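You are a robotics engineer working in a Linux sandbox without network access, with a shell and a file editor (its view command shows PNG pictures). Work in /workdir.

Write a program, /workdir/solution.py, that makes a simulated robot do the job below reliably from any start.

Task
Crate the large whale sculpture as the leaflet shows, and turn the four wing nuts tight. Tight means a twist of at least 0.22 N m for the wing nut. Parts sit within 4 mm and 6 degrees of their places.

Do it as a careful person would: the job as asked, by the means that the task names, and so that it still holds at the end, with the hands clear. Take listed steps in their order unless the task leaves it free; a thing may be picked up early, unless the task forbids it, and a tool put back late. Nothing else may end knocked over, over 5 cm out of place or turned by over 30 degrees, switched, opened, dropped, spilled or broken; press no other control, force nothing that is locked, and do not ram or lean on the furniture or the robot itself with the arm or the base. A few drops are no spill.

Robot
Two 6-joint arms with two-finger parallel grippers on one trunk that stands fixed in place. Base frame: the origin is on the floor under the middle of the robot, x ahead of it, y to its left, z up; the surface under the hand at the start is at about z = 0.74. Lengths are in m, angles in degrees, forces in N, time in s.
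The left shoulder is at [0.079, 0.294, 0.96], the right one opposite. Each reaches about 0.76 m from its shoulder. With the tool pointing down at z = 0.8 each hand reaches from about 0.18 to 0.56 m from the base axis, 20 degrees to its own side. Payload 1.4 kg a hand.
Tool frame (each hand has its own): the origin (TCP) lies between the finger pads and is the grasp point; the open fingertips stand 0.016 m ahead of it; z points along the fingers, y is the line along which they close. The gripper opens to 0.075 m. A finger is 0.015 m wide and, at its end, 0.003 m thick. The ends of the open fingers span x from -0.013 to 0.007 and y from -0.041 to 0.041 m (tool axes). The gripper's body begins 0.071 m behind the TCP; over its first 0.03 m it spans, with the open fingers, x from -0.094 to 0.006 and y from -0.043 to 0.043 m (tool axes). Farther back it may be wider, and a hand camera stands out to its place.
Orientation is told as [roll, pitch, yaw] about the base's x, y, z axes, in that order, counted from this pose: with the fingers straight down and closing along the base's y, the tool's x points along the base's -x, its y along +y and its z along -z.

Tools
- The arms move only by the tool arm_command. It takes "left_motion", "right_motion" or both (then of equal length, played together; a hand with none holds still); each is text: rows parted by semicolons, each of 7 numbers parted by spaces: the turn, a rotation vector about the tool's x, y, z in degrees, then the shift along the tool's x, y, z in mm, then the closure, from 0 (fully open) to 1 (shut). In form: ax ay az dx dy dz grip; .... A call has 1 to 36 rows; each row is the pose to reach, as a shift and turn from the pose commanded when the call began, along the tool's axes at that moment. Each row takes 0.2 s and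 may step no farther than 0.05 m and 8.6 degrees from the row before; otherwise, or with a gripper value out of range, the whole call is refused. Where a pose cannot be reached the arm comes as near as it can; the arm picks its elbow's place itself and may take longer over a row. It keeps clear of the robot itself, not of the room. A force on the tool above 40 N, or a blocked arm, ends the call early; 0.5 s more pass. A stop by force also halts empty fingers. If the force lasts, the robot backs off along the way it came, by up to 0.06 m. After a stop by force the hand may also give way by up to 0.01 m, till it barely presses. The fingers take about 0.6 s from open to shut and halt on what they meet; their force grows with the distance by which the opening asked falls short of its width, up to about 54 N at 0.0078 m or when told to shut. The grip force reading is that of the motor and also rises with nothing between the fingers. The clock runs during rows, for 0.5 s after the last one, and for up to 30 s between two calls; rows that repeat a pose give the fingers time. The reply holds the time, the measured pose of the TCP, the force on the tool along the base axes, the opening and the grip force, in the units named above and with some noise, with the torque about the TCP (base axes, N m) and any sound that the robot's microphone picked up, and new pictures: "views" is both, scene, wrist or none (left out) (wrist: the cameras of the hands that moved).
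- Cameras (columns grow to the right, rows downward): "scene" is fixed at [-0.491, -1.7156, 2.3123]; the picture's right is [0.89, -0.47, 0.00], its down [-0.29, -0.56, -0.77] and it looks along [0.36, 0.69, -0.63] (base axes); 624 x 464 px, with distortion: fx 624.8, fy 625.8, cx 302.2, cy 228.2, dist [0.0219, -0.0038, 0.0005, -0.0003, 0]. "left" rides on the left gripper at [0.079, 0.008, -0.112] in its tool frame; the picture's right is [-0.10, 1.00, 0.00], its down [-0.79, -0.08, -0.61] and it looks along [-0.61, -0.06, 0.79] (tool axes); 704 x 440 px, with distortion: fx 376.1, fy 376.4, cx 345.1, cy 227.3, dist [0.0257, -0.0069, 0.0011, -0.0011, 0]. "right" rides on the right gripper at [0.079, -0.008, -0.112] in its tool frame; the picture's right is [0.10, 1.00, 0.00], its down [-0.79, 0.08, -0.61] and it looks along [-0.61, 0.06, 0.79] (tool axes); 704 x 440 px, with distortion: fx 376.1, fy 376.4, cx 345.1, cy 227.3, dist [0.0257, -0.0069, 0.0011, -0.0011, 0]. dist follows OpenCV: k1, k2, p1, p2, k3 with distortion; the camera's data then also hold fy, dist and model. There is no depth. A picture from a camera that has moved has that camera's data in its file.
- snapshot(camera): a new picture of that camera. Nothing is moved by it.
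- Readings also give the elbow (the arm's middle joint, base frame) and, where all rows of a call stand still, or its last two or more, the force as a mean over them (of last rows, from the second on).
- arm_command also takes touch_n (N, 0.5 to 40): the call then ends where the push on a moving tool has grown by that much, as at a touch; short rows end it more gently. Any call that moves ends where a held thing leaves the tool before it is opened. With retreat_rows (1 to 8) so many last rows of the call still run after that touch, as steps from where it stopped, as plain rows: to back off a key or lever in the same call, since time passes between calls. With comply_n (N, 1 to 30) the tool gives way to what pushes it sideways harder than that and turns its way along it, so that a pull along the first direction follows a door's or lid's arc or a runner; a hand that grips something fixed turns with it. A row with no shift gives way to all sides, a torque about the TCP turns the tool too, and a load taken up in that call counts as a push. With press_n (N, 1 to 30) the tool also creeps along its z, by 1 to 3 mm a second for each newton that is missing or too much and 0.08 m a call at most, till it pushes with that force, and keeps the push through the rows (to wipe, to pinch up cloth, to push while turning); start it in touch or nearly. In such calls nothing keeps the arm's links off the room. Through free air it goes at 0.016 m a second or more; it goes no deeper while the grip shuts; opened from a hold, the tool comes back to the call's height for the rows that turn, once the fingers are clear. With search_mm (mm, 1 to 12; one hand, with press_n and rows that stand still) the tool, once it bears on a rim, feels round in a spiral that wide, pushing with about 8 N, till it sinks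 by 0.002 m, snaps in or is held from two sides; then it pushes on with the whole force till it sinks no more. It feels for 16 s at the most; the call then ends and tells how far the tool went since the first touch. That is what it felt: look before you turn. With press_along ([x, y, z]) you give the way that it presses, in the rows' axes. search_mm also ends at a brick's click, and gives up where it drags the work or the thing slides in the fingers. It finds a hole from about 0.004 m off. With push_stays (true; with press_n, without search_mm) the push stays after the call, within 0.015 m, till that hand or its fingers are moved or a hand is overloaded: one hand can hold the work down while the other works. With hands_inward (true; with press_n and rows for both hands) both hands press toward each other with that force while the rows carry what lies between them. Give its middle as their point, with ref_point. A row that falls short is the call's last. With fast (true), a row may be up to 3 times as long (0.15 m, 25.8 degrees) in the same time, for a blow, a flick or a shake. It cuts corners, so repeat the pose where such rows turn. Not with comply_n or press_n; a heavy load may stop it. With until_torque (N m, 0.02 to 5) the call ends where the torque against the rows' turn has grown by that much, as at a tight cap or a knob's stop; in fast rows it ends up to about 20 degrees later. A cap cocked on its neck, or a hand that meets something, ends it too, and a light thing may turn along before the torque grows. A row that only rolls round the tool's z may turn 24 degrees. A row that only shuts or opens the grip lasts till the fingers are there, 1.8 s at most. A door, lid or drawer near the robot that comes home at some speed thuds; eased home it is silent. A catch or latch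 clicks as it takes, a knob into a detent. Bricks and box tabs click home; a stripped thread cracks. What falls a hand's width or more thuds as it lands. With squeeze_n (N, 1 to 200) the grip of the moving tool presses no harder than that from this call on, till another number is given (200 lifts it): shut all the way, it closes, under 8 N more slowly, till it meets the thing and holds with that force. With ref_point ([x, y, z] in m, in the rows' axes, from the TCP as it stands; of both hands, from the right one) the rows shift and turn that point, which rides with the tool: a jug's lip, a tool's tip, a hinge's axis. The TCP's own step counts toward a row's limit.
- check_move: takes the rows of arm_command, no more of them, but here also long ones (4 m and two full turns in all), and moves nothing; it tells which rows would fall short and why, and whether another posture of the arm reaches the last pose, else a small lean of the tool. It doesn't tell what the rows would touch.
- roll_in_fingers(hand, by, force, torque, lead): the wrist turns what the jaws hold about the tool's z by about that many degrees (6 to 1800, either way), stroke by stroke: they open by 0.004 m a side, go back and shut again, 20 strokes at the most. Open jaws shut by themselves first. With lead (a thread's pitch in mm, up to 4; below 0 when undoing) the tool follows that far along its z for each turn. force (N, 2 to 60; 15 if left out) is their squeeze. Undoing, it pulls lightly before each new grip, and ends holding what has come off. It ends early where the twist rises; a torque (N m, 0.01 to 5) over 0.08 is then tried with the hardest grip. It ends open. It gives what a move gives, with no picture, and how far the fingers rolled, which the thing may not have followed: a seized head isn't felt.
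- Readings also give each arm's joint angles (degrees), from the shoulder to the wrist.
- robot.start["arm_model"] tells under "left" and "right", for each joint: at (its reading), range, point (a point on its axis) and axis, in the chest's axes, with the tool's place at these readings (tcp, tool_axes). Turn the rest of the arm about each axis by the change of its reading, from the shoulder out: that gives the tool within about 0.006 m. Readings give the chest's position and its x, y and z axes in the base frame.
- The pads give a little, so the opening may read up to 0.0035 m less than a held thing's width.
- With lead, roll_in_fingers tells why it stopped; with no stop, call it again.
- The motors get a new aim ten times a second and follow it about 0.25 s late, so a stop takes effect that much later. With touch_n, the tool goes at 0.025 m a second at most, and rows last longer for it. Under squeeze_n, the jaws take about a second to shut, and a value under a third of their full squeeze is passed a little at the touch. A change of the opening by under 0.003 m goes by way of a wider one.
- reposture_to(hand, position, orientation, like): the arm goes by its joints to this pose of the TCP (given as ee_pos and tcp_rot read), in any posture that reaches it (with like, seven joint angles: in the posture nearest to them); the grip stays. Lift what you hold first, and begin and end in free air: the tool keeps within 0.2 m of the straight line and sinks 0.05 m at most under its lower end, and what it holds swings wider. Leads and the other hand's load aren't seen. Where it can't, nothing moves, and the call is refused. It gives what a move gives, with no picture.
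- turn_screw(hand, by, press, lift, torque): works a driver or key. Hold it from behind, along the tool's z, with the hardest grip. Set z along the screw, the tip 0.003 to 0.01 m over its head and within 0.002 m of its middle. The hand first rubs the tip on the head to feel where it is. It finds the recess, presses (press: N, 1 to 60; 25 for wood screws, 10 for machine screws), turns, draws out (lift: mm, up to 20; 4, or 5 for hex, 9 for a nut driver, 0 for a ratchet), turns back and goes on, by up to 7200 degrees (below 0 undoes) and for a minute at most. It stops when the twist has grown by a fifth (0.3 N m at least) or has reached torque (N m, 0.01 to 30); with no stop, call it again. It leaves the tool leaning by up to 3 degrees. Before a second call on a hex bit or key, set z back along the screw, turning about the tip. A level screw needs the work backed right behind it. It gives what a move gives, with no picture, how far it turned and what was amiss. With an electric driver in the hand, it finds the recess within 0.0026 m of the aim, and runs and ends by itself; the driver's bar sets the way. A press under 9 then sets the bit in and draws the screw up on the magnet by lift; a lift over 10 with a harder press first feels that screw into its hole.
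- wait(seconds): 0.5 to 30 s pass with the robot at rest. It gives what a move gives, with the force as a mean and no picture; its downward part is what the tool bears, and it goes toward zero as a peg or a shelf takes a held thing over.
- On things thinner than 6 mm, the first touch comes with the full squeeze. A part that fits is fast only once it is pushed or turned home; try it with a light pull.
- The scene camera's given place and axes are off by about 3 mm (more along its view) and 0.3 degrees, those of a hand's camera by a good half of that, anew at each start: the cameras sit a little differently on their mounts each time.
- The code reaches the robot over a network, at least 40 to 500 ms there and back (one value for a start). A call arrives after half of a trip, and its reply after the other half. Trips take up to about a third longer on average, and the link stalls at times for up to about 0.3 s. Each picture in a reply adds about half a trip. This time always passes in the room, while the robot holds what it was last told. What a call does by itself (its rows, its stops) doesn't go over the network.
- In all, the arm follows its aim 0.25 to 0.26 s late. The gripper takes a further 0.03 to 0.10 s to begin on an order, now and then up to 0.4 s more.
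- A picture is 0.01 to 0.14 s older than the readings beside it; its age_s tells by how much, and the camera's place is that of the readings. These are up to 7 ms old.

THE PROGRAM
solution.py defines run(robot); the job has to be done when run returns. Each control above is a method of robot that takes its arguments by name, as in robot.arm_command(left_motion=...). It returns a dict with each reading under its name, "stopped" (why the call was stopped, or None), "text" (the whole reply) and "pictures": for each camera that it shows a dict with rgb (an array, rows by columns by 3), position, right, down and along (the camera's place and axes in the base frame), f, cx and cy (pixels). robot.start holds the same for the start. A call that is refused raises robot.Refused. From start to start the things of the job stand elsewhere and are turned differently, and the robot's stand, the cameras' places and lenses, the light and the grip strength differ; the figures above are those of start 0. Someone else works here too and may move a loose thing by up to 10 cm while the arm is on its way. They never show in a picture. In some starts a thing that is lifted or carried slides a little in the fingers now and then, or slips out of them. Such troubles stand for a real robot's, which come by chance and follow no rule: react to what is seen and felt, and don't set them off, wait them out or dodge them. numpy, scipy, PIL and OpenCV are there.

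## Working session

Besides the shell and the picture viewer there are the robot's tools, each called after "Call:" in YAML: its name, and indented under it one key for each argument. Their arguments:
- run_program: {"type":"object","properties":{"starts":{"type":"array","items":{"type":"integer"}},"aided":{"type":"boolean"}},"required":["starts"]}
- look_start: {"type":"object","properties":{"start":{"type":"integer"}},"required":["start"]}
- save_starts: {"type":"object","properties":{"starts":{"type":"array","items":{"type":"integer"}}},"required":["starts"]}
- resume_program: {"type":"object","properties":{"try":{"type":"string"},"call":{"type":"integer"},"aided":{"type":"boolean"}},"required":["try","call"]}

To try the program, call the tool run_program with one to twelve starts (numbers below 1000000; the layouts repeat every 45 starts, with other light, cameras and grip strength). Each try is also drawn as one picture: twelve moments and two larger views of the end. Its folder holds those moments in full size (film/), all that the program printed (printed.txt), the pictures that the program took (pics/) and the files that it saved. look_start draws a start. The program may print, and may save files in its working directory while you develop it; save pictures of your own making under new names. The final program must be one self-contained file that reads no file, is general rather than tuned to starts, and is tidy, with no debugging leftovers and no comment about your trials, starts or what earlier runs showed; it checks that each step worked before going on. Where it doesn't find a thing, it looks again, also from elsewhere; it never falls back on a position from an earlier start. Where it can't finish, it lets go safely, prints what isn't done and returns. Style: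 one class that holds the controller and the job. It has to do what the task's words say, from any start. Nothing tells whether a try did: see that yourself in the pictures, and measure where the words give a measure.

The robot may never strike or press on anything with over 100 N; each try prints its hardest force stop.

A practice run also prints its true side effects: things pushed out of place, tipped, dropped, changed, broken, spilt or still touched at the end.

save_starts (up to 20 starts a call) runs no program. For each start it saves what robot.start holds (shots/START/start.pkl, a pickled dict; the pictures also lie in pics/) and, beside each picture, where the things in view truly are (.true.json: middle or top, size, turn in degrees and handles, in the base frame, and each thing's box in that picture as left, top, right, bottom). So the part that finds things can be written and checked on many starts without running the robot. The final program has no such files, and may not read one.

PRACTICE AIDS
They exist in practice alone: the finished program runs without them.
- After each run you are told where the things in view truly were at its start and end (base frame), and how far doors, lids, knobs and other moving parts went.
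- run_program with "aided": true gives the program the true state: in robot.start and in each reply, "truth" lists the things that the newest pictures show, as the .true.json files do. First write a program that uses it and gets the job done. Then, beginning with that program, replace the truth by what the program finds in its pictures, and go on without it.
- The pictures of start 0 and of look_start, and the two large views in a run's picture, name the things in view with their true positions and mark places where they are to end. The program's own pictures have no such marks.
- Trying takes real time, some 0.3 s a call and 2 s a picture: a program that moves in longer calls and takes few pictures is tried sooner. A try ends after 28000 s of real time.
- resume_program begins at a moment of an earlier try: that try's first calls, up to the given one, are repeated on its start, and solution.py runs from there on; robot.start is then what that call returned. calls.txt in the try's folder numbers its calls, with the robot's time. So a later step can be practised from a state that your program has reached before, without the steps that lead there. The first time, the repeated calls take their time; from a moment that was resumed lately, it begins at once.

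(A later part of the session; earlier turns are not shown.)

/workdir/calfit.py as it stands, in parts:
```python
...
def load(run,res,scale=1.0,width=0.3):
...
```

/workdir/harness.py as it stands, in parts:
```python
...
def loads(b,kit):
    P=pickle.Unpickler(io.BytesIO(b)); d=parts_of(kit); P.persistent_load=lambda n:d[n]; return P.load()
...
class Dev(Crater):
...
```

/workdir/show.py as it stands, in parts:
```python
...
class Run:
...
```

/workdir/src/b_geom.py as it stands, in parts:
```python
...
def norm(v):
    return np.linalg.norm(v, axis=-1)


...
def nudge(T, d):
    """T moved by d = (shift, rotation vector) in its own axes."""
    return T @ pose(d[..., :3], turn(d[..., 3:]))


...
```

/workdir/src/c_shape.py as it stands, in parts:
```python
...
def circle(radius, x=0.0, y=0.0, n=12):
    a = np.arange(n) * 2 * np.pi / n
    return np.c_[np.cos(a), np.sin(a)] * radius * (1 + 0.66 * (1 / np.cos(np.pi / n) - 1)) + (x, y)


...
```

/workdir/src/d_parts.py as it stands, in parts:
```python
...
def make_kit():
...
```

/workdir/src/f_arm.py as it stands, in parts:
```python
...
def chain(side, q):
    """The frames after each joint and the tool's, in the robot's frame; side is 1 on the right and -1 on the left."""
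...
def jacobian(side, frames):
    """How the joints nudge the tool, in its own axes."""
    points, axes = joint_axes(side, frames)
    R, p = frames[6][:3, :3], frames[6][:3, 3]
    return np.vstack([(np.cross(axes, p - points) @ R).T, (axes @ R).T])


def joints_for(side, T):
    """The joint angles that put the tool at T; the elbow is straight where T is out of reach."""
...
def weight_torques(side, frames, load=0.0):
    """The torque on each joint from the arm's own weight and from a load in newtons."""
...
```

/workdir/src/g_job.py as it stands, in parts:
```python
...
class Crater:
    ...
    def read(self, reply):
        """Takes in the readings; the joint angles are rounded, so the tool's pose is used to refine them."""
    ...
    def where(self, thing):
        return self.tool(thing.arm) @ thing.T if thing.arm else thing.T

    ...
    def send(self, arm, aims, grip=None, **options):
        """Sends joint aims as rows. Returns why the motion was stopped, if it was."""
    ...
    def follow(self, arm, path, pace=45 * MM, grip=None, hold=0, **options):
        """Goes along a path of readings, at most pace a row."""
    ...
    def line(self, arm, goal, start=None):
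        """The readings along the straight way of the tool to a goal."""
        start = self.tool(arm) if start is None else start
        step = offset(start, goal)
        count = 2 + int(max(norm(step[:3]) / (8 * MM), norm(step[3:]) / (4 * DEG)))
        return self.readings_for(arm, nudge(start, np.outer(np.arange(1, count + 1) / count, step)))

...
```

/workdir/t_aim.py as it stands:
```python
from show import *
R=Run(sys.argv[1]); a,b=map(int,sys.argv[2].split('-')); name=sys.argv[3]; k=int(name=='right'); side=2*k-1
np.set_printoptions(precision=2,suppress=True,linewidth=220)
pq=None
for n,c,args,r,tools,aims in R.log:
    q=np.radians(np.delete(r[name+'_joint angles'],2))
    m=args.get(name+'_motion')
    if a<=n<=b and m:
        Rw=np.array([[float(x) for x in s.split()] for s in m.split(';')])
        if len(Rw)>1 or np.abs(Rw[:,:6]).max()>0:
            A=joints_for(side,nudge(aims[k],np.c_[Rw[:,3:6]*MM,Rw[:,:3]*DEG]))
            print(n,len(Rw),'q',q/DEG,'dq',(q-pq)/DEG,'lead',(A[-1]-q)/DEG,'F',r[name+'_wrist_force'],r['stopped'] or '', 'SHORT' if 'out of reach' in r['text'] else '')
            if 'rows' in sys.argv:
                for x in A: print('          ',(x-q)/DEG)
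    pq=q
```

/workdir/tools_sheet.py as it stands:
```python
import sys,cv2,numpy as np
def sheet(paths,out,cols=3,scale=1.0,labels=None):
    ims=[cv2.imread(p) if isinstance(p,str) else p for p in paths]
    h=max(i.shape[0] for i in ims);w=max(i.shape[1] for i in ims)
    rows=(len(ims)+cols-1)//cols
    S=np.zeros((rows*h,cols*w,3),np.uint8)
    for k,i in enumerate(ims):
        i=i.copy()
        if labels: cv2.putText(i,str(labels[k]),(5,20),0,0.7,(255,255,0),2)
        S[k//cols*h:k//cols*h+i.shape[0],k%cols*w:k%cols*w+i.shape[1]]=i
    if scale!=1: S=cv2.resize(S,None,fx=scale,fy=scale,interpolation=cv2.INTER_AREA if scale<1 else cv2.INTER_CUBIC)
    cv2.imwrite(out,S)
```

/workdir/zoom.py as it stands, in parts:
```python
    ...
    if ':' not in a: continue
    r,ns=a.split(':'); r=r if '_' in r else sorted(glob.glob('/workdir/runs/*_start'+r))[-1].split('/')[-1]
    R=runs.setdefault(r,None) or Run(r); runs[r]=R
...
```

```bash
cd /workdir && python t_aim.py 031_start54 575-597 left; python t_aim.py 031_start54 582-585 left rows; python zoom.py "long slat" 54:583,584,592,593 pad=0.6 size=480 cols=2
```

```text
575 2 q [ 50.1  50.6  50.7  76.2  80.4 -41. ] dq [-0.1  0.5 -2.3  2.3 -0.1  0.1] lead [ 0.18  0.33 -0.51 -0.11  0.42  0.25] F [-1.8, 2.2, -0.5]  
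576 1 q [ 49.8  49.9  53.3  73.8  79.7 -41.3] dq [-0.3 -0.7  2.6 -2.4 -0.7 -0.3] lead [-0.06 -0.79 -0.43 -0.02 -0.03 -0.06] F [1.9, -2.6, -0.7]  
579 9 q [ 49.4  47.4  57.4  69.8  78.3 -41.3] dq [-0.4 -2.5  4.1 -4.  -1.4  0. ] lead [-0.04 -0.25  0.34 -0.27 -0.22 -0.25] F [2.3, -2.8, 1.2]  
582 9 q [ 49.7  47.7  57.2  70.1  78.7 -41.3] dq [ 0.3  0.3 -0.3  0.3  0.4  0. ] lead [ 0.03  1.32 -0.17  0.37  0.57  0.04] F [-1.9, 1.9, 0.0]  
585 9 q [ 49.5  47.   58.4  69.1  78.3 -41.5] dq [-0.2 -0.7  1.2 -1.  -0.4 -0.2] lead [ 0.17  1.46 -0.31  1.11  0.96  0.08] F [-1.5, -0.1, 1.2]  
588 9 q [ 49.5  46.9  58.5  69.   78.2 -41.6] dq [ 0.  -0.1  0.1 -0.1 -0.1 -0.1] lead [ 0.09  1.57 -0.37  1.06  0.8   0.22] F [-1.0, 1.0, 0.7]  
591 9 q [ 49.3  47.2  58.1  69.5  77.9 -41.7] dq [-0.2  0.2 -0.4  0.5 -0.3 -0.1] lead [0.07 1.25 0.11 0.58 0.96 0.12] F [-1.3, 0.2, 3.1]  
594 2 q [ 49.3  47.3  56.4  71.5  77.8 -41.4] dq [ 0.   0.1 -1.7  2.  -0.1  0.3] lead [ 0.07  0.39 -1.53  0.55  0.45  0.11] F [-1.3, 1.7, -0.6]  
595 2 q [ 49.7  49.9  51.5  75.3  79.1 -41.4] dq [ 0.4  2.6 -4.9  3.8  1.3  0. ] lead [ 0.2   0.57 -0.39 -0.13  0.23  0.28] F [-2.7, 3.7, -1.6]  
582 9 q [ 49.7  47.7  57.2  70.1  78.7 -41.3] dq [ 0.3  0.3 -0.3  0.3  0.4  0. ] lead [ 0.03  1.32 -0.17  0.37  0.57  0.04] F [-1.9, 1.9, 0.0]  
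           [-0.34 -0.56  0.08 -0.54 -0.52  0.35]
           [-0.89 -1.72  2.42 -1.49 -1.03 -0.75]
           [-0.32 -0.27  1.42 -0.77 -0.31 -0.19]
           [-0.23  0.08  1.   -0.49 -0.1  -0.13]
           [-0.14  0.44  0.59 -0.21  0.12 -0.07]
           [-0.08  0.77  0.3   0.01  0.29 -0.03]
           [-0.01  1.1   0.02  0.23  0.46  0.01]
           [ 0.03  1.32 -0.17  0.37  0.57  0.04]
           [ 0.03  1.32 -0.17  0.37  0.57  0.04]
585 9 q [ 49.5  47.   58.4  69.1  78.3 -41.5] dq [-0.2 -0.7  1.2 -1.  -0.4 -0.2] lead [ 0.17  1.46 -0.31  1.11  0.96  0.08] F [-1.5, -0.1, 1.2]  
           [ 0.23  1.16 -1.43  1.19  0.82  0.59]
           [-0.76 -1.56  2.22 -0.7  -0.64 -0.71]
           [-0.19 -0.11  1.23  0.01  0.08 -0.15]
           [-0.1   0.23  0.83  0.28  0.3  -0.09]
           [-0.01  0.59  0.42  0.56  0.51 -0.03]
           [0.06 0.91 0.15 0.77 0.68 0.01]
           [ 0.12  1.24 -0.12  0.98  0.85  0.05]
           [ 0.17  1.46 -0.31  1.11  0.96  0.08]
           [ 0.17  1.46 -0.31  1.11  0.96  0.08]Traceback (most recent call last):
  File "/workdir/zoom.py", line 8, in <module>
    R=runs.setdefault(r,None) or Run(r); runs[r]=R
                                 ~~~^^^
  File "/workdir/show.py", line 5, in __init__
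    s.dir='/workdir/runs/'+name; s.kit=kit or make_kit(); s.log,s.shots=H.loads(open(s.dir+'/log.pkl','rb').read(),s.kit)
                                                                                ~~~~^^^^^^^^^^^^^^^^^^^^^^^
FileNotFoundError: [Errno 2] No such file or directory: '/workdir/runs/032_start54/log.pkl'
```

View /workdir/tmp/a.png

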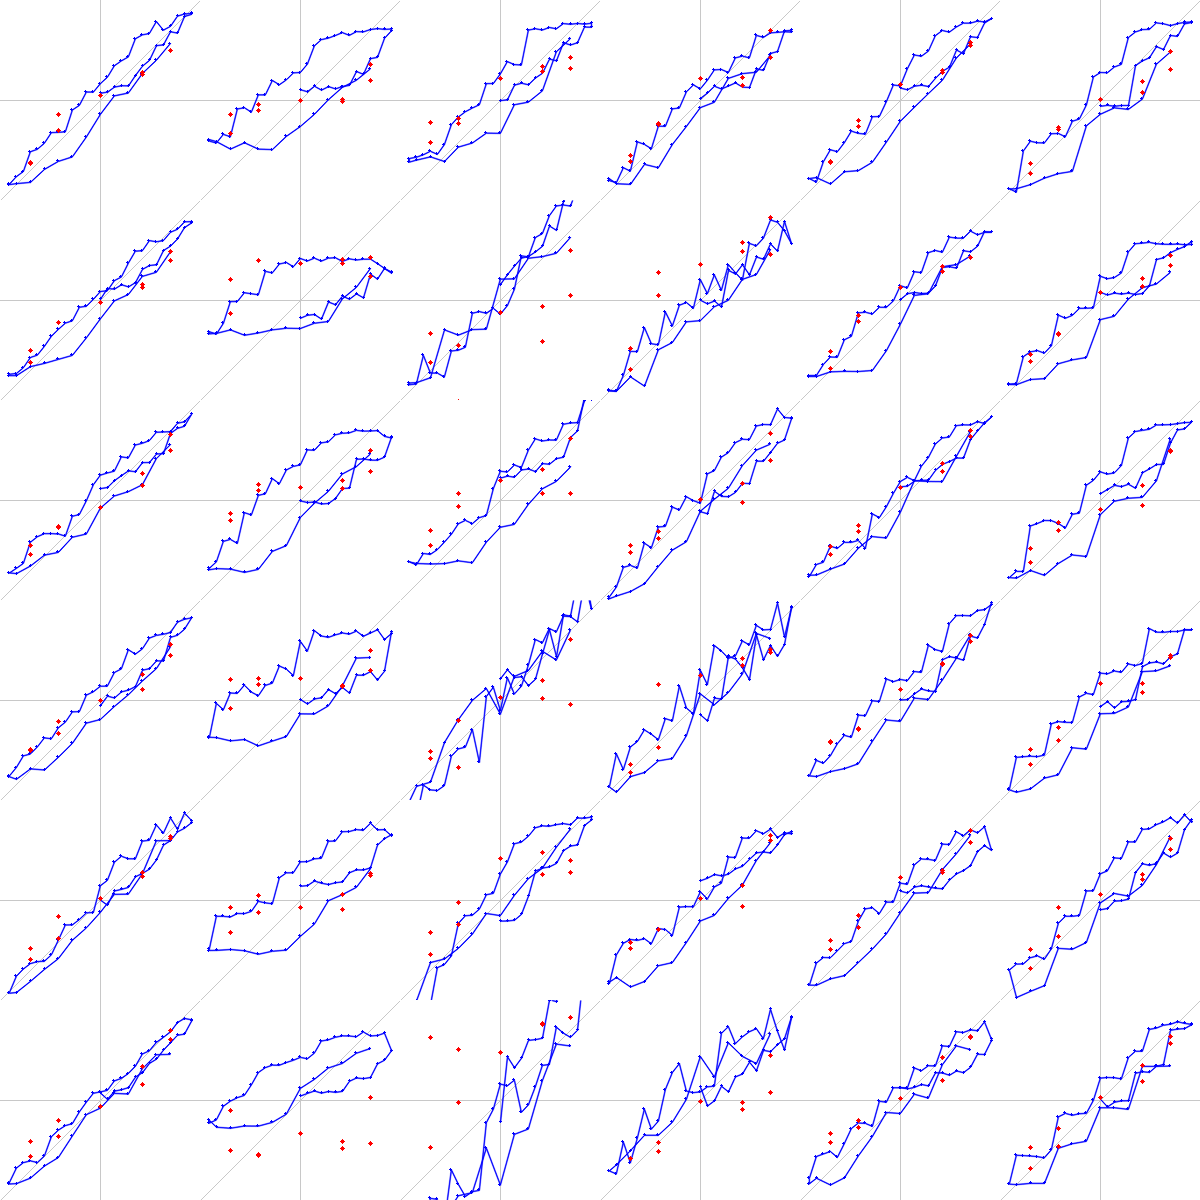

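```bash
cd /workdir && sed -i "s|sorted(glob.glob('/workdir/runs/\*_start'+r))\[-1\].split('/')\[-1\]|sorted(glob.glob('/workdir/runs/*_start'+r+'/log.pkl'))[-1].split('/')[-2]|" zoom.py && cat > t_hy3.py <<'E'
from dev import *
ims=[]
for s in ('54','49','8'):
    o=pickle.load(open(f'runs/032_start{s}/hyst.pkl','rb')); n=len(o)//2
    for part,q0 in ((o[:n],np.radians([25,10,95,70,90,20])),(o[n:],np.radians([20,35,55,72,80,-30]))):
        X=[]
        for a,q,c,F,Tq in part:
            fr=chain(1,q0+q*DEG); tau=-(np.r_[F@fr[6][:3,:3],Tq@fr[6][:3,:3]])@jacobian(1,fr)
            X.append((a-q,tau/STIFFNESS/DEG,q))
        X=np.array(X)
        for j in range(6):
            im=np.full((200,200,3),255,np.uint8); cv2.line(im,(0,200),(200,0),(200,200,200)); cv2.line(im,(100,0),(100,200),(200,200,200)); cv2.line(im,(0,100),(200,100),(200,200,200))
            P=np.c_[100+X[:,0,j]*80,100-X[:,1,j]*80]
            for p in P: cv2.circle(im,tuple(p.astype(int)),2,(255,0,0),-1)
            ims.append(im)
sheet(ims,'tmp/a.png',6,1,['']*len(ims))
E
python t_hy3.py
```

```text
(no output)
```

View /workdir/tmp/a.png

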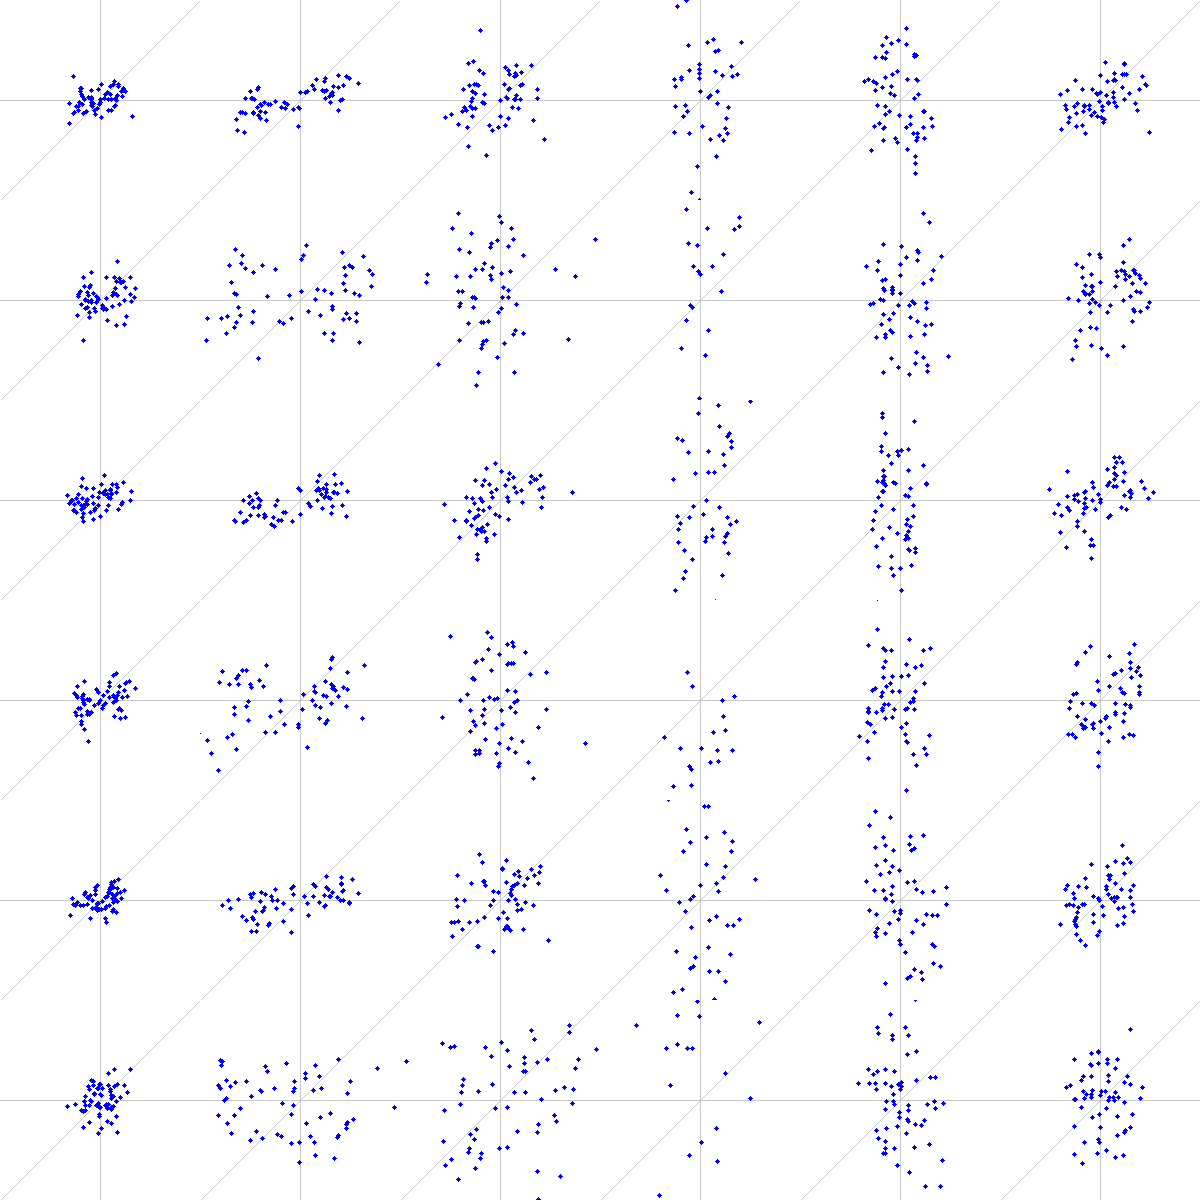

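```bash
cd /workdir && cat > t_fr.py <<'E'
from show import *
kit=make_kit(); D={}
for d in sorted(glob.glob('runs/031_*'))+['runs/029_start8','runs/016_start8']:
    log,_=H.loads(open(d+'/log.pkl','rb').read(),kit)
    for k,(name,side) in enumerate((('left',-1),('right',1))):
        rows=[];sync=0
        for i,(n,c,args,r,tools,aims) in enumerate(log[:-1]):
            q=np.radians(np.delete(r[name+'_joint angles'],2))
            m=args.get(name+'_motion')
            if m and (r['stopped'] or 'out of reach' in r['text']): sync+=1
            elif m and i:
                R=np.array([[float(x) for x in s.split()] for s in m.split(';')])
                if len(R)>=4 and len(R)!=9 and norm(r[name+'_wrist_force'])<5.5:
                    A=joints_for(side,nudge(aims[k],np.c_[R[:,3:6]*MM,R[:,:3]*DEG]))
                    if norm(A[-1]-A[-2])<1e-4: continue
                    tq=weight_torques(side,chain(side,q))
                    last=A[-1]-A[-3]; mono=(np.sign(A[-1]-A[-2])==np.sign(last))
                    rows.append(np.array([A[-1]-q,np.where(mono&(np.abs(last)>0.6*DEG),np.sign(last),np.nan),tq,A[-1]-A[-2],np.full(6,sync),np.full(6,n),q,np.full(6,r[name+'_gripper_width'])]))
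        D[d[5:8]+d[-2:]+name[0]]=np.array(rows)
pickle.dump(D,open('tmp/fr.pkl','wb'))
ims=[]
for key in ('03148r','03148l','03154l','03154r','03149r'):
    X=D[key]; print(key,X[-1,4,0])
    for j in range(6):
        im=np.full((200,200,3),255,np.uint8); cv2.line(im,(0,100),(200,100),(200,200,200)); sc=90/np.abs(X[:,2,j]).max() if j else 0
        for x in X:
            if not np.isnan(x[1,j]): cv2.circle(im,(int(100+x[2,j]*sc if j else x[5,0]/3.5),int(100-x[0,j]/DEG*60)),2,(255,0,0) if x[1,j]>0 else (0,0,255),-1 if x[4,0]==0 else 1)
        ims.append(im)
sheet(ims,'tmp/a.png',6,1,['']*len(ims))
E
python t_fr.py
```

```text
03148r 0.0
03148l 0.0
03154l 0.0
03154r 0.0
03149r 0.0
```

View /workdir/tmp/a.png

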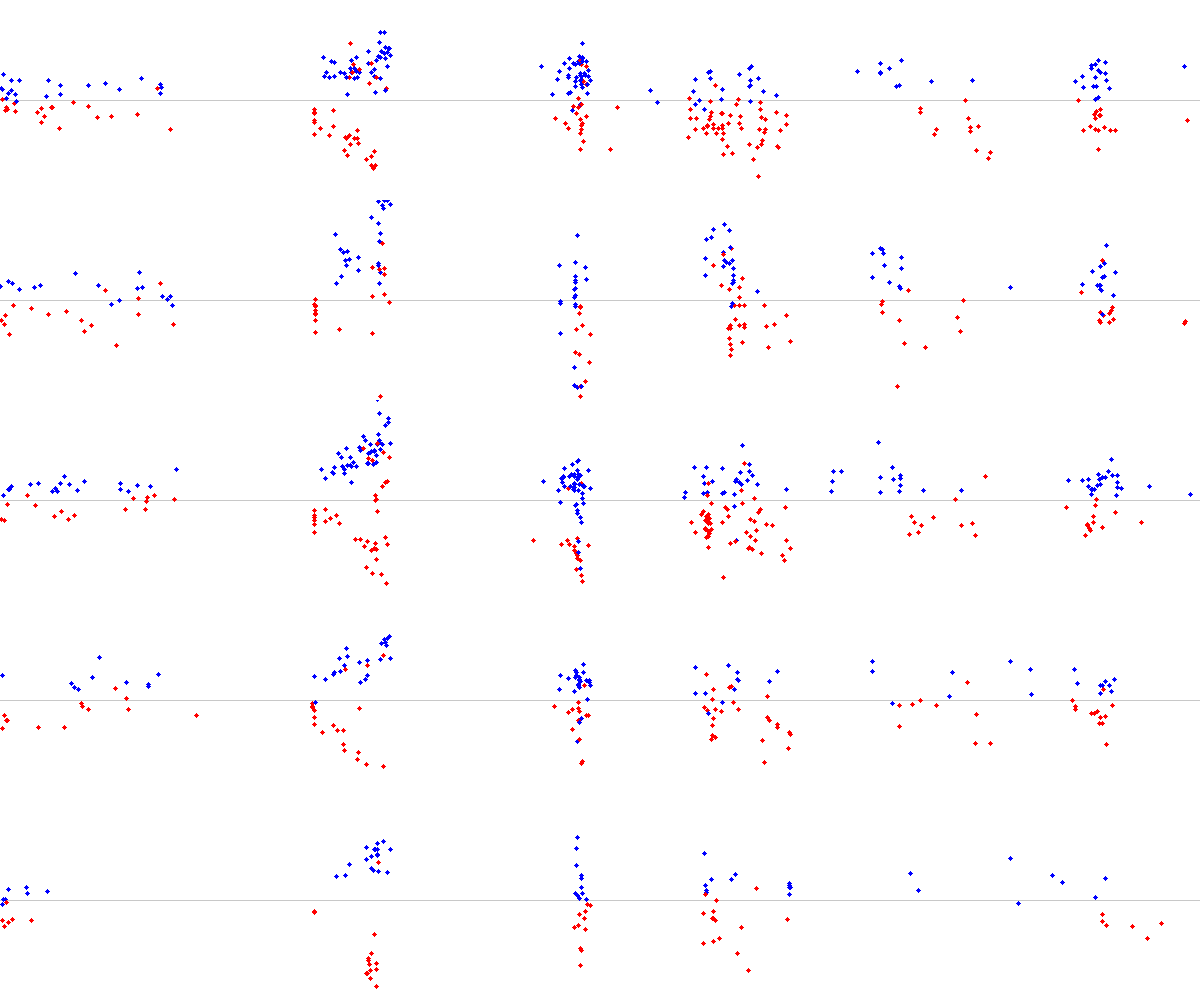

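```bash
cd /workdir && cat > t_fr2.py <<'E'
from dev import *
D=pickle.load(open('tmp/fr.pkl','rb'))
X=np.concatenate([x[x[:,4,0]==0] for x in D.values()]); ids=np.concatenate([[k]*int((x[:,4,0]==0).sum()) for k,x in D.items()])
def rob(B,y):
    w=np.ones(len(y))
    for _ in range(20):
        c=np.linalg.lstsq(B*w[:,None],y*w,rcond=None)[0]; e=y-B@c; w=1/np.sqrt(1+(e/0.25)**2)
    return c,e
for j in range(6):
    ok=~np.isnan(X[:,1,j]); s=X[ok,1,j]; t=X[ok,2,j]/STIFFNESS[j]/DEG; y=X[ok,0,j]/DEG
    c,e=rob(np.c_[s,s*np.abs(t),t,np.ones(len(t))],y)
    print(j,ok.sum(),'a,b,c,d',c,'mad',1.48*np.median(np.abs(e)),'t range',np.percentile(t,[5,50,95]))
    pred=s*(c[0]+c[1]*np.abs(t)); out=[]
    for k in D:
        o=ids[ok]==k
        if o.sum()>25: cc,ee=rob(np.c_[pred[o],np.ones(o.sum())],y[o]); out.append('%s %.2f %+.2f ±%.2f'%(k[3:],*cc,1.48*np.median(np.abs(ee))))
    print('    ',' | '.join(out))
E
python t_fr2.py
```

```text
0 419 a,b,c,d [0.2046 0.     0.     0.003 ] mad 0.16162874923766749 t range [0. 0. 0.]
     48l 1.14 -0.06 ±0.18 | 48r 0.92 +0.01 ±0.12 | 54l 0.84 +0.05 ±0.11
1 595 a,b,c,d [ 0.166   0.0845 -0.0128  0.025 ] mad 0.23128390137215704 t range [1.4731 5.7134 8.9332]
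     48l 1.13 +0.21 ±0.59 | 48r 0.95 -0.08 ±0.21 | 49r 1.13 -0.18 ±0.15 | 54l 0.98 +0.06 ±0.20 | 54r 1.05 -0.04 ±0.19 | 56l 0.91 -0.16 ±0.19 | t8l 0.97 -0.10 ±0.16
2 491 a,b,c,d [ 0.2744  0.0338 -0.0374  0.0426] mad 0.3359642705174699 t range [2.9521 3.6785 4.08  ]
     48l 2.10 -0.69 ±0.76 | 48r 0.92 +0.06 ±0.27 | 54l 1.41 -0.28 ±0.20 | 54r 0.68 +0.04 ±0.14 | 56l 0.74 -0.02 ±0.28 | t8l 1.05 -0.23 ±0.33
3 539 a,b,c,d [ 0.2833  0.0124 -0.0226  0.0372] mad 0.2934458412487691 t range [-0.1903  1.7922  4.2491]
     48l 1.54 +0.12 ±0.43 | 48r 1.06 -0.11 ±0.26 | 49r 0.91 -0.06 ±0.19 | 54l 1.20 -0.08 ±0.26 | 54r 0.98 +0.00 ±0.28 | t8l 1.09 +0.17 ±0.28
4 151 a,b,c,d [ 0.2993  0.0143 -0.1465  0.0239] mad 0.25020576009956624 t range [-1.0319  0.0294  1.7155]
     54l 1.16 -0.04 ±0.22
5 349 a,b,c,d [ 0.3317 -0.4349 -0.666  -0.0062] mad 0.18950201398514568 t range [-0.0435 -0.0009  0.0288]
     48l 0.88 +0.01 ±0.16 | 48r 1.19 +0.01 ±0.19 | 54l 0.99 -0.04 ±0.14
```

```bash
cd /workdir && cat > solution.py <<'E'
import sys
sys.path.insert(0,'/workdir')
from harness import *
def run(robot):
    J=Dev(robot); out={}
    arm=J.right
    q0=np.radians([22,22,75,66,85,0])
    for name in 'ABCDE':
        J.follow(arm,[q0-5*DEG],30*MM); L=[]; last=-5
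        for a in np.arange(-4,4.1,0.4):
            q=q0+a*DEG
            if name=='A': J.send(arm,[q])
            if name=='B': J.send(arm,[q,q,q])
            if name=='C': J.send(arm,[q0+x*DEG for x in np.linspace(last,a,5)[1:]])
            if name=='D': J.send(arm,[q],touch_n=30)
            if name=='E': J.send(arm,[q]); J.send(arm,[q])
            last=a; A=chain(1,q)[6]; B=chain(1,arm.q)[6]
            L.append(np.r_[(q-arm.q)/DEG,(B[:3,3]-A[:3,3])/MM])
        L=np.array(L[3:]); print(name,'mean',L.mean(0),'sd',np.diff(L,axis=0).std(0)/2**.5)
E
```

```text
(no output)
```

Call:
run_program:
  starts: [54,49]

```text
start 54: the program ran to its end; ended at 136 s after 131 calls; force stops 0; side effects: none; picture: runs/033_start54/film.png
truly, at the start (base frame, m): foam cradle middle [0.531, 0.186, 0.758], turned 92.0 degrees; foam cradle middle [0.584, -0.004, 0.758], turned 114.0 degrees; large whale sculpture middle [0.566, 0.338, 0.761], turned -106.0 degrees; corner post middle [0.262, -0.18, 0.787], turned 165.0 degrees; corner post middle [0.527, -0.163, 0.787], turned 78.0 degrees; corner post middle [0.41, -0.261, 0.787], turned -178.0 degrees; corner post middle [0.653, -0.266, 0.787], turned 35.0 degrees; long slat middle [0.334, 0.231, 0.768], turned 9.0 degrees; long slat middle [0.339, 0.198, 0.768], turned 9.0 degrees; long slat middle [0.344, 0.164, 0.768], turned 9.0 degrees; long slat middle [0.35, 0.13, 0.768], turned 9.0 degrees; short slat middle [0.329, 0.414, 0.768], turned 17.0 degrees; short slat middle [0.338, 0.381, 0.768], turned 17.0 degrees; short slat middle [0.348, 0.349, 0.768], turned 17.0 degrees; short slat middle [0.358, 0.316, 0.768], turned 17.0 degrees; crate lid middle [0.383, -0.475, 0.756],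 turned 171.0 degrees
truly, at the end (base frame, m): foam cradle middle [0.531, 0.186, 0.758], turned 92.0 degrees; foam cradle middle [0.584, -0.004, 0.758], turned 114.0 degrees; large whale sculpture middle [0.566, 0.338, 0.761], turned -106.0 degrees; corner post middle [0.262, -0.18, 0.787], turned 165.0 degrees; corner post middle [0.527, -0.163, 0.787], turned 78.0 degrees; corner post middle [0.41, -0.261, 0.787], turned -178.0 degrees; corner post middle [0.653, -0.266, 0.787], turned 35.0 degrees; long slat middle [0.334, 0.231, 0.768], turned 9.0 degrees; long slat middle [0.339, 0.198, 0.768], turned 9.0 degrees; long slat middle [0.344, 0.164, 0.768], turned 9.0 degrees; long slat middle [0.35, 0.13, 0.768], turned 9.0 degrees; short slat middle [0.329, 0.414, 0.768], turned 17.0 degrees; short slat middle [0.338, 0.381, 0.768], turned 17.0 degrees; short slat middle [0.348, 0.349, 0.768], turned 17.0 degrees; short slat middle [0.358, 0.316, 0.768], turned 17.0 degrees; crate lid middle [0.383, -0.475, 0.756], turned 171.0 degrees
A mean [ 0.17  0.57  0.08  0.34  0.24  0.28  1.65 -0.1   4.3 ] sd [0.07 0.13 0.15 0.14 0.11 0.16 0.67 0.53 1.04]
B mean [0.12 0.55 0.17 0.24 0.19 0.23 1.46 0.13 4.54] sd [0.07 0.14 0.15 0.18 0.1  0.16 0.68 0.37 0.92]
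C mean [ 0.09  0.47  0.17  0.17  0.09  0.15  1.26 -0.02  3.92] sd [0.07 0.11 0.17 0.15 0.16 0.16 0.61 0.37 1.  ]
D mean [0.13 0.56 0.13 0.34 0.14 0.1  1.74 0.15 4.39] sd [0.07 0.12 0.13 0.12 0.14 0.18 0.55 0.27 0.82]
E mean [0.07 0.45 0.26 0.16 0.13 0.02 1.34 0.47 4.28] sd [0.06 0.09 0.13 0.11 0.14 0.17 0.55 0.27 0.99]

start 49: the program ran to its end; ended at 168 s after 131 calls; force stops 0; side effects: none; picture: runs/033_start49/film.png
truly, at the start (base frame, m): foam cradle middle [0.639, -0.202, 0.758], turned -104.0 degrees; foam cradle middle [0.52, -0.288, 0.758], turned 167.0 degrees; large whale sculpture middle [0.675, 0.162, 0.761], turned 12.0 degrees; corner post middle [0.379, -0.366, 0.787], turned -31.0 degrees; corner post middle [0.44, -0.274, 0.787], turned 110.0 degrees; corner post middle [0.677, -0.116, 0.787], turned -80.0 degrees; corner post middle [0.694, 0.028, 0.787], turned 25.0 degrees; long slat middle [0.455, 0.228, 0.768], turned -2.0 degrees; long slat middle [0.454, 0.194, 0.768], turned -2.0 degrees; long slat middle [0.453, 0.16, 0.768], turned -2.0 degrees; long slat middle [0.451, 0.126, 0.768], turned -2.0 degrees; short slat middle [0.417, 0.43, 0.768], turned 3.0 degrees; short slat middle [0.419, 0.396, 0.768], turned 3.0 degrees; short slat middle [0.421, 0.362, 0.768], turned 3.0 degrees; short slat middle [0.423, 0.328, 0.768], turned 3.0 degrees; crate lid middle [0.572, -0.478, 0.756], turned 2.0 degrees
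truly, at the end (base frame, m): foam cradle middle [0.639, -0.202, 0.758], turned -104.0 degrees; foam cradle middle [0.52, -0.288, 0.758], turned 167.0 degrees; large whale sculpture middle [0.675, 0.162, 0.761], turned 12.0 degrees; corner post middle [0.379, -0.366, 0.787], turned -31.0 degrees; corner post middle [0.44, -0.274, 0.787], turned 110.0 degrees; corner post middle [0.677, -0.116, 0.787], turned -80.0 degrees; corner post middle [0.694, 0.028, 0.787], turned 25.0 degrees; long slat middle [0.455, 0.228, 0.768], turned -2.0 degrees; long slat middle [0.454, 0.194, 0.768], turned -2.0 degrees; long slat middle [0.453, 0.16, 0.768], turned -2.0 degrees; long slat middle [0.451, 0.126, 0.768], turned -2.0 degrees; short slat middle [0.417, 0.43, 0.768], turned 3.0 degrees; short slat middle [0.419, 0.396, 0.768], turned 3.0 degrees; short slat middle [0.421, 0.362, 0.768], turned 3.0 degrees; short slat middle [0.423, 0.328, 0.768], turned 3.0 degrees; crate lid middle [0.572, -0.478, 0.756], turned 2.0 degrees
A mean [ 0.21  0.5   0.25  0.18  0.2   0.33  1.76 -0.46  4.57] sd [0.06 0.14 0.25 0.18 0.09 0.17 0.67 0.41 0.91]
B mean [0.08 0.39 0.31 0.27 0.12 0.18 2.11 0.5  4.19] sd [0.07 0.14 0.14 0.15 0.11 0.2  0.85 0.38 0.89]
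C mean [ 0.14  0.36  0.19  0.13  0.16  0.18  1.29 -0.12  3.39] sd [0.09 0.14 0.17 0.15 0.13 0.14 0.7  0.45 1.23]
D mean [0.13 0.39 0.3  0.26 0.17 0.15 2.08 0.32 4.12] sd [0.08 0.17 0.2  0.17 0.13 0.16 0.74 0.5  1.19]
E mean [ 0.16  0.44  0.24  0.28  0.14  0.15  2.05 -0.    4.18] sd [0.11 0.13 0.18 0.12 0.15 0.2  0.55 0.54 0.68]
```

```bash
cd /workdir && python - <<'E'
from show import *
for r,a,b in (('031_start48',471,487),('031_start48',549,562),('031_start54',606,618),('031_start54',678,692)):
    R=Run(r); print(r,[ (x['n'],x['arm']) for x in R.shots if a<=x['n']<=b])
E
grep "^\[4[78][0-9] \|^\[55[0-9] " runs/031_start48/trace.txt | grep -v "base\|post" | cut -c1-140 | head -30; grep "^\[68[0-9] \|^\[61[0-5] " runs/031_start54/trace.txt | grep -v "base\|post" | cut -c1-140
```

```text
031_start48 [(471, 'left'), (472, 'left'), (475, 'left'), (480, 'left'), (483, 'left'), (485, 'left'), (487, 'left')]
031_start48 [(549, 'left'), (550, 'left'), (554, 'left'), (559, 'left'), (562, 'right')]
031_start54 [(606, 'left'), (607, 'left'), (610, 'left'), (615, 'left'), (617, 'left')]
031_start54 [(678, 'left'), (682, 'left'), (687, 'left'), (690, 'left'), (692, 'left')]
[471 956]   track right short slat ok share 0.72 seen 123 sur 1 [-0.34 -0.18 -0.02 -0.   -0.08  0.05]
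[471 956]   track left short slat ok share 0.90 seen 51 sur 2 [-0.58  0.12 -0.23  0.13  0.52  0.02]
[471 956] TROUBLE RuntimeError('the short slat does not go into its place') put_in
[472 957]   track left short slat ok share 1.00 seen 50 sur 2 [-0.53  0.19 -1.06  0.06 -0.22 -0.03]
[475 966]   track left short slat ok share 0.85 seen 57 sur 9 [-0.53 -0.01 -4.05  0.25  2.06 -0.05]
[477 969] down [ 0.6 -1.3 -0.5] [-0.1  0.2  0.2] F [-2.  2.  1.] w 7.3
[480 973]   track left short slat NO share 0.52 seen 82 sur 7 [0. 0. 0. 0. 0. 0.]
[485 983] detect short slat 0.2s
[485 983] detect short slat 0.1s 
[485 983] MOVE short slat (-32.5 483.1 -20.4|-0.4 0.0 161.7) left tilt 18/18 skew 0 pinch [ 0.  0. 30.] cost 3.1 seat (0.0 118.0 30.0|0.0 0.
[487 988]   track left short slat ok share 0.89 seen 70 sur 3 [-1.98  0.57  0.19 -0.12  0.12 -0.05]
[489 991]   track left short slat ok share 0.86 seen 101 sur 3 [-0.27  0.72 -0.15  0.34  0.53 -0.04]
[550 1098]   track left short slat ok share 0.93 seen 51 sur 0 [-0.86  0.1  -0.3   0.12  0.35  0.04]
[554 1110]   track left short slat ok share 0.94 seen 54 sur 1 [ 0.13  0.21  0.04  0.3  -0.13 -0.04]
[556 1113] down [ 0.5  0.8 -0.4] [ 0.1 -0.2 -0.1] F [-2.  3.  1.] w 7.2
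[559 1117]   track left short slat ok share 0.97 seen 91 sur 2 [ 0.25  1.22 -0.56 -0.11  0.08 -0.39]
[559 1117] MOVE short slat (-152.1 5.6 -25.9|-0.1 0.1 89.6) right tilt 24/24 skew 0 pinch [ 0.  0. 30.] cost 1.2 seat (0.0 -118.0 0.0|0.0 0.
[610 1085]   track left long slat ok share 0.98 seen 63 sur 9 [-0.18  1.47  2.56  2.3   0.36  0.55]
[610 1085]   track left long slat ok share 0.98 seen 63 sur 9 [-0.18  1.47  2.56  2.3   0.36  0.55]
[612 1088] down [0.1 3.4 2.9] [ 0.8 -0.2  0.1] F [-1.  0.  2.] w 7.1
[615 1092]   track left long slat ok share 0.63 seen 80 sur 1 [ 1.05  2.28  0.42  0.07 -0.02  0.3 ]
[615 1092] MOVE long slat (-70.3 259.6 -21.5|0.3 0.0 8.9) left tilt 12/12 skew 0 pinch [ 0.  0. 30.] cost 0.0 seat (-63.0 0.0 44.0|0.0 0.0 -
[682 1200]   track left long slat ok share 0.79 seen 44 sur 4 [-3.27 -0.53 -2.75 -0.06  2.96 -0.51]
[684 1203] down [ 2.1 -0.8  3.3] [ 0.  0. -0.] F [-1. -2.  4.] w 6.9
[687 1206]   track left long slat NO share 0.54 seen 77 sur 7 [0. 0. 0. 0. 0. 0.]
```

```bash
cd /workdir && python show.py 031_start48 475,480,554,559 2 0.9 && cp tmp/a.png tmp/b.png && python show.py 031_start54 610,615,682,687 2 0.9 && python -c "
import cv2,numpy as np
cv2.imwrite('tmp/a.png',np.vstack([cv2.imread('tmp/b.png'),cv2.imread('tmp/a.png')]))"
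```

```text
(no output)
```

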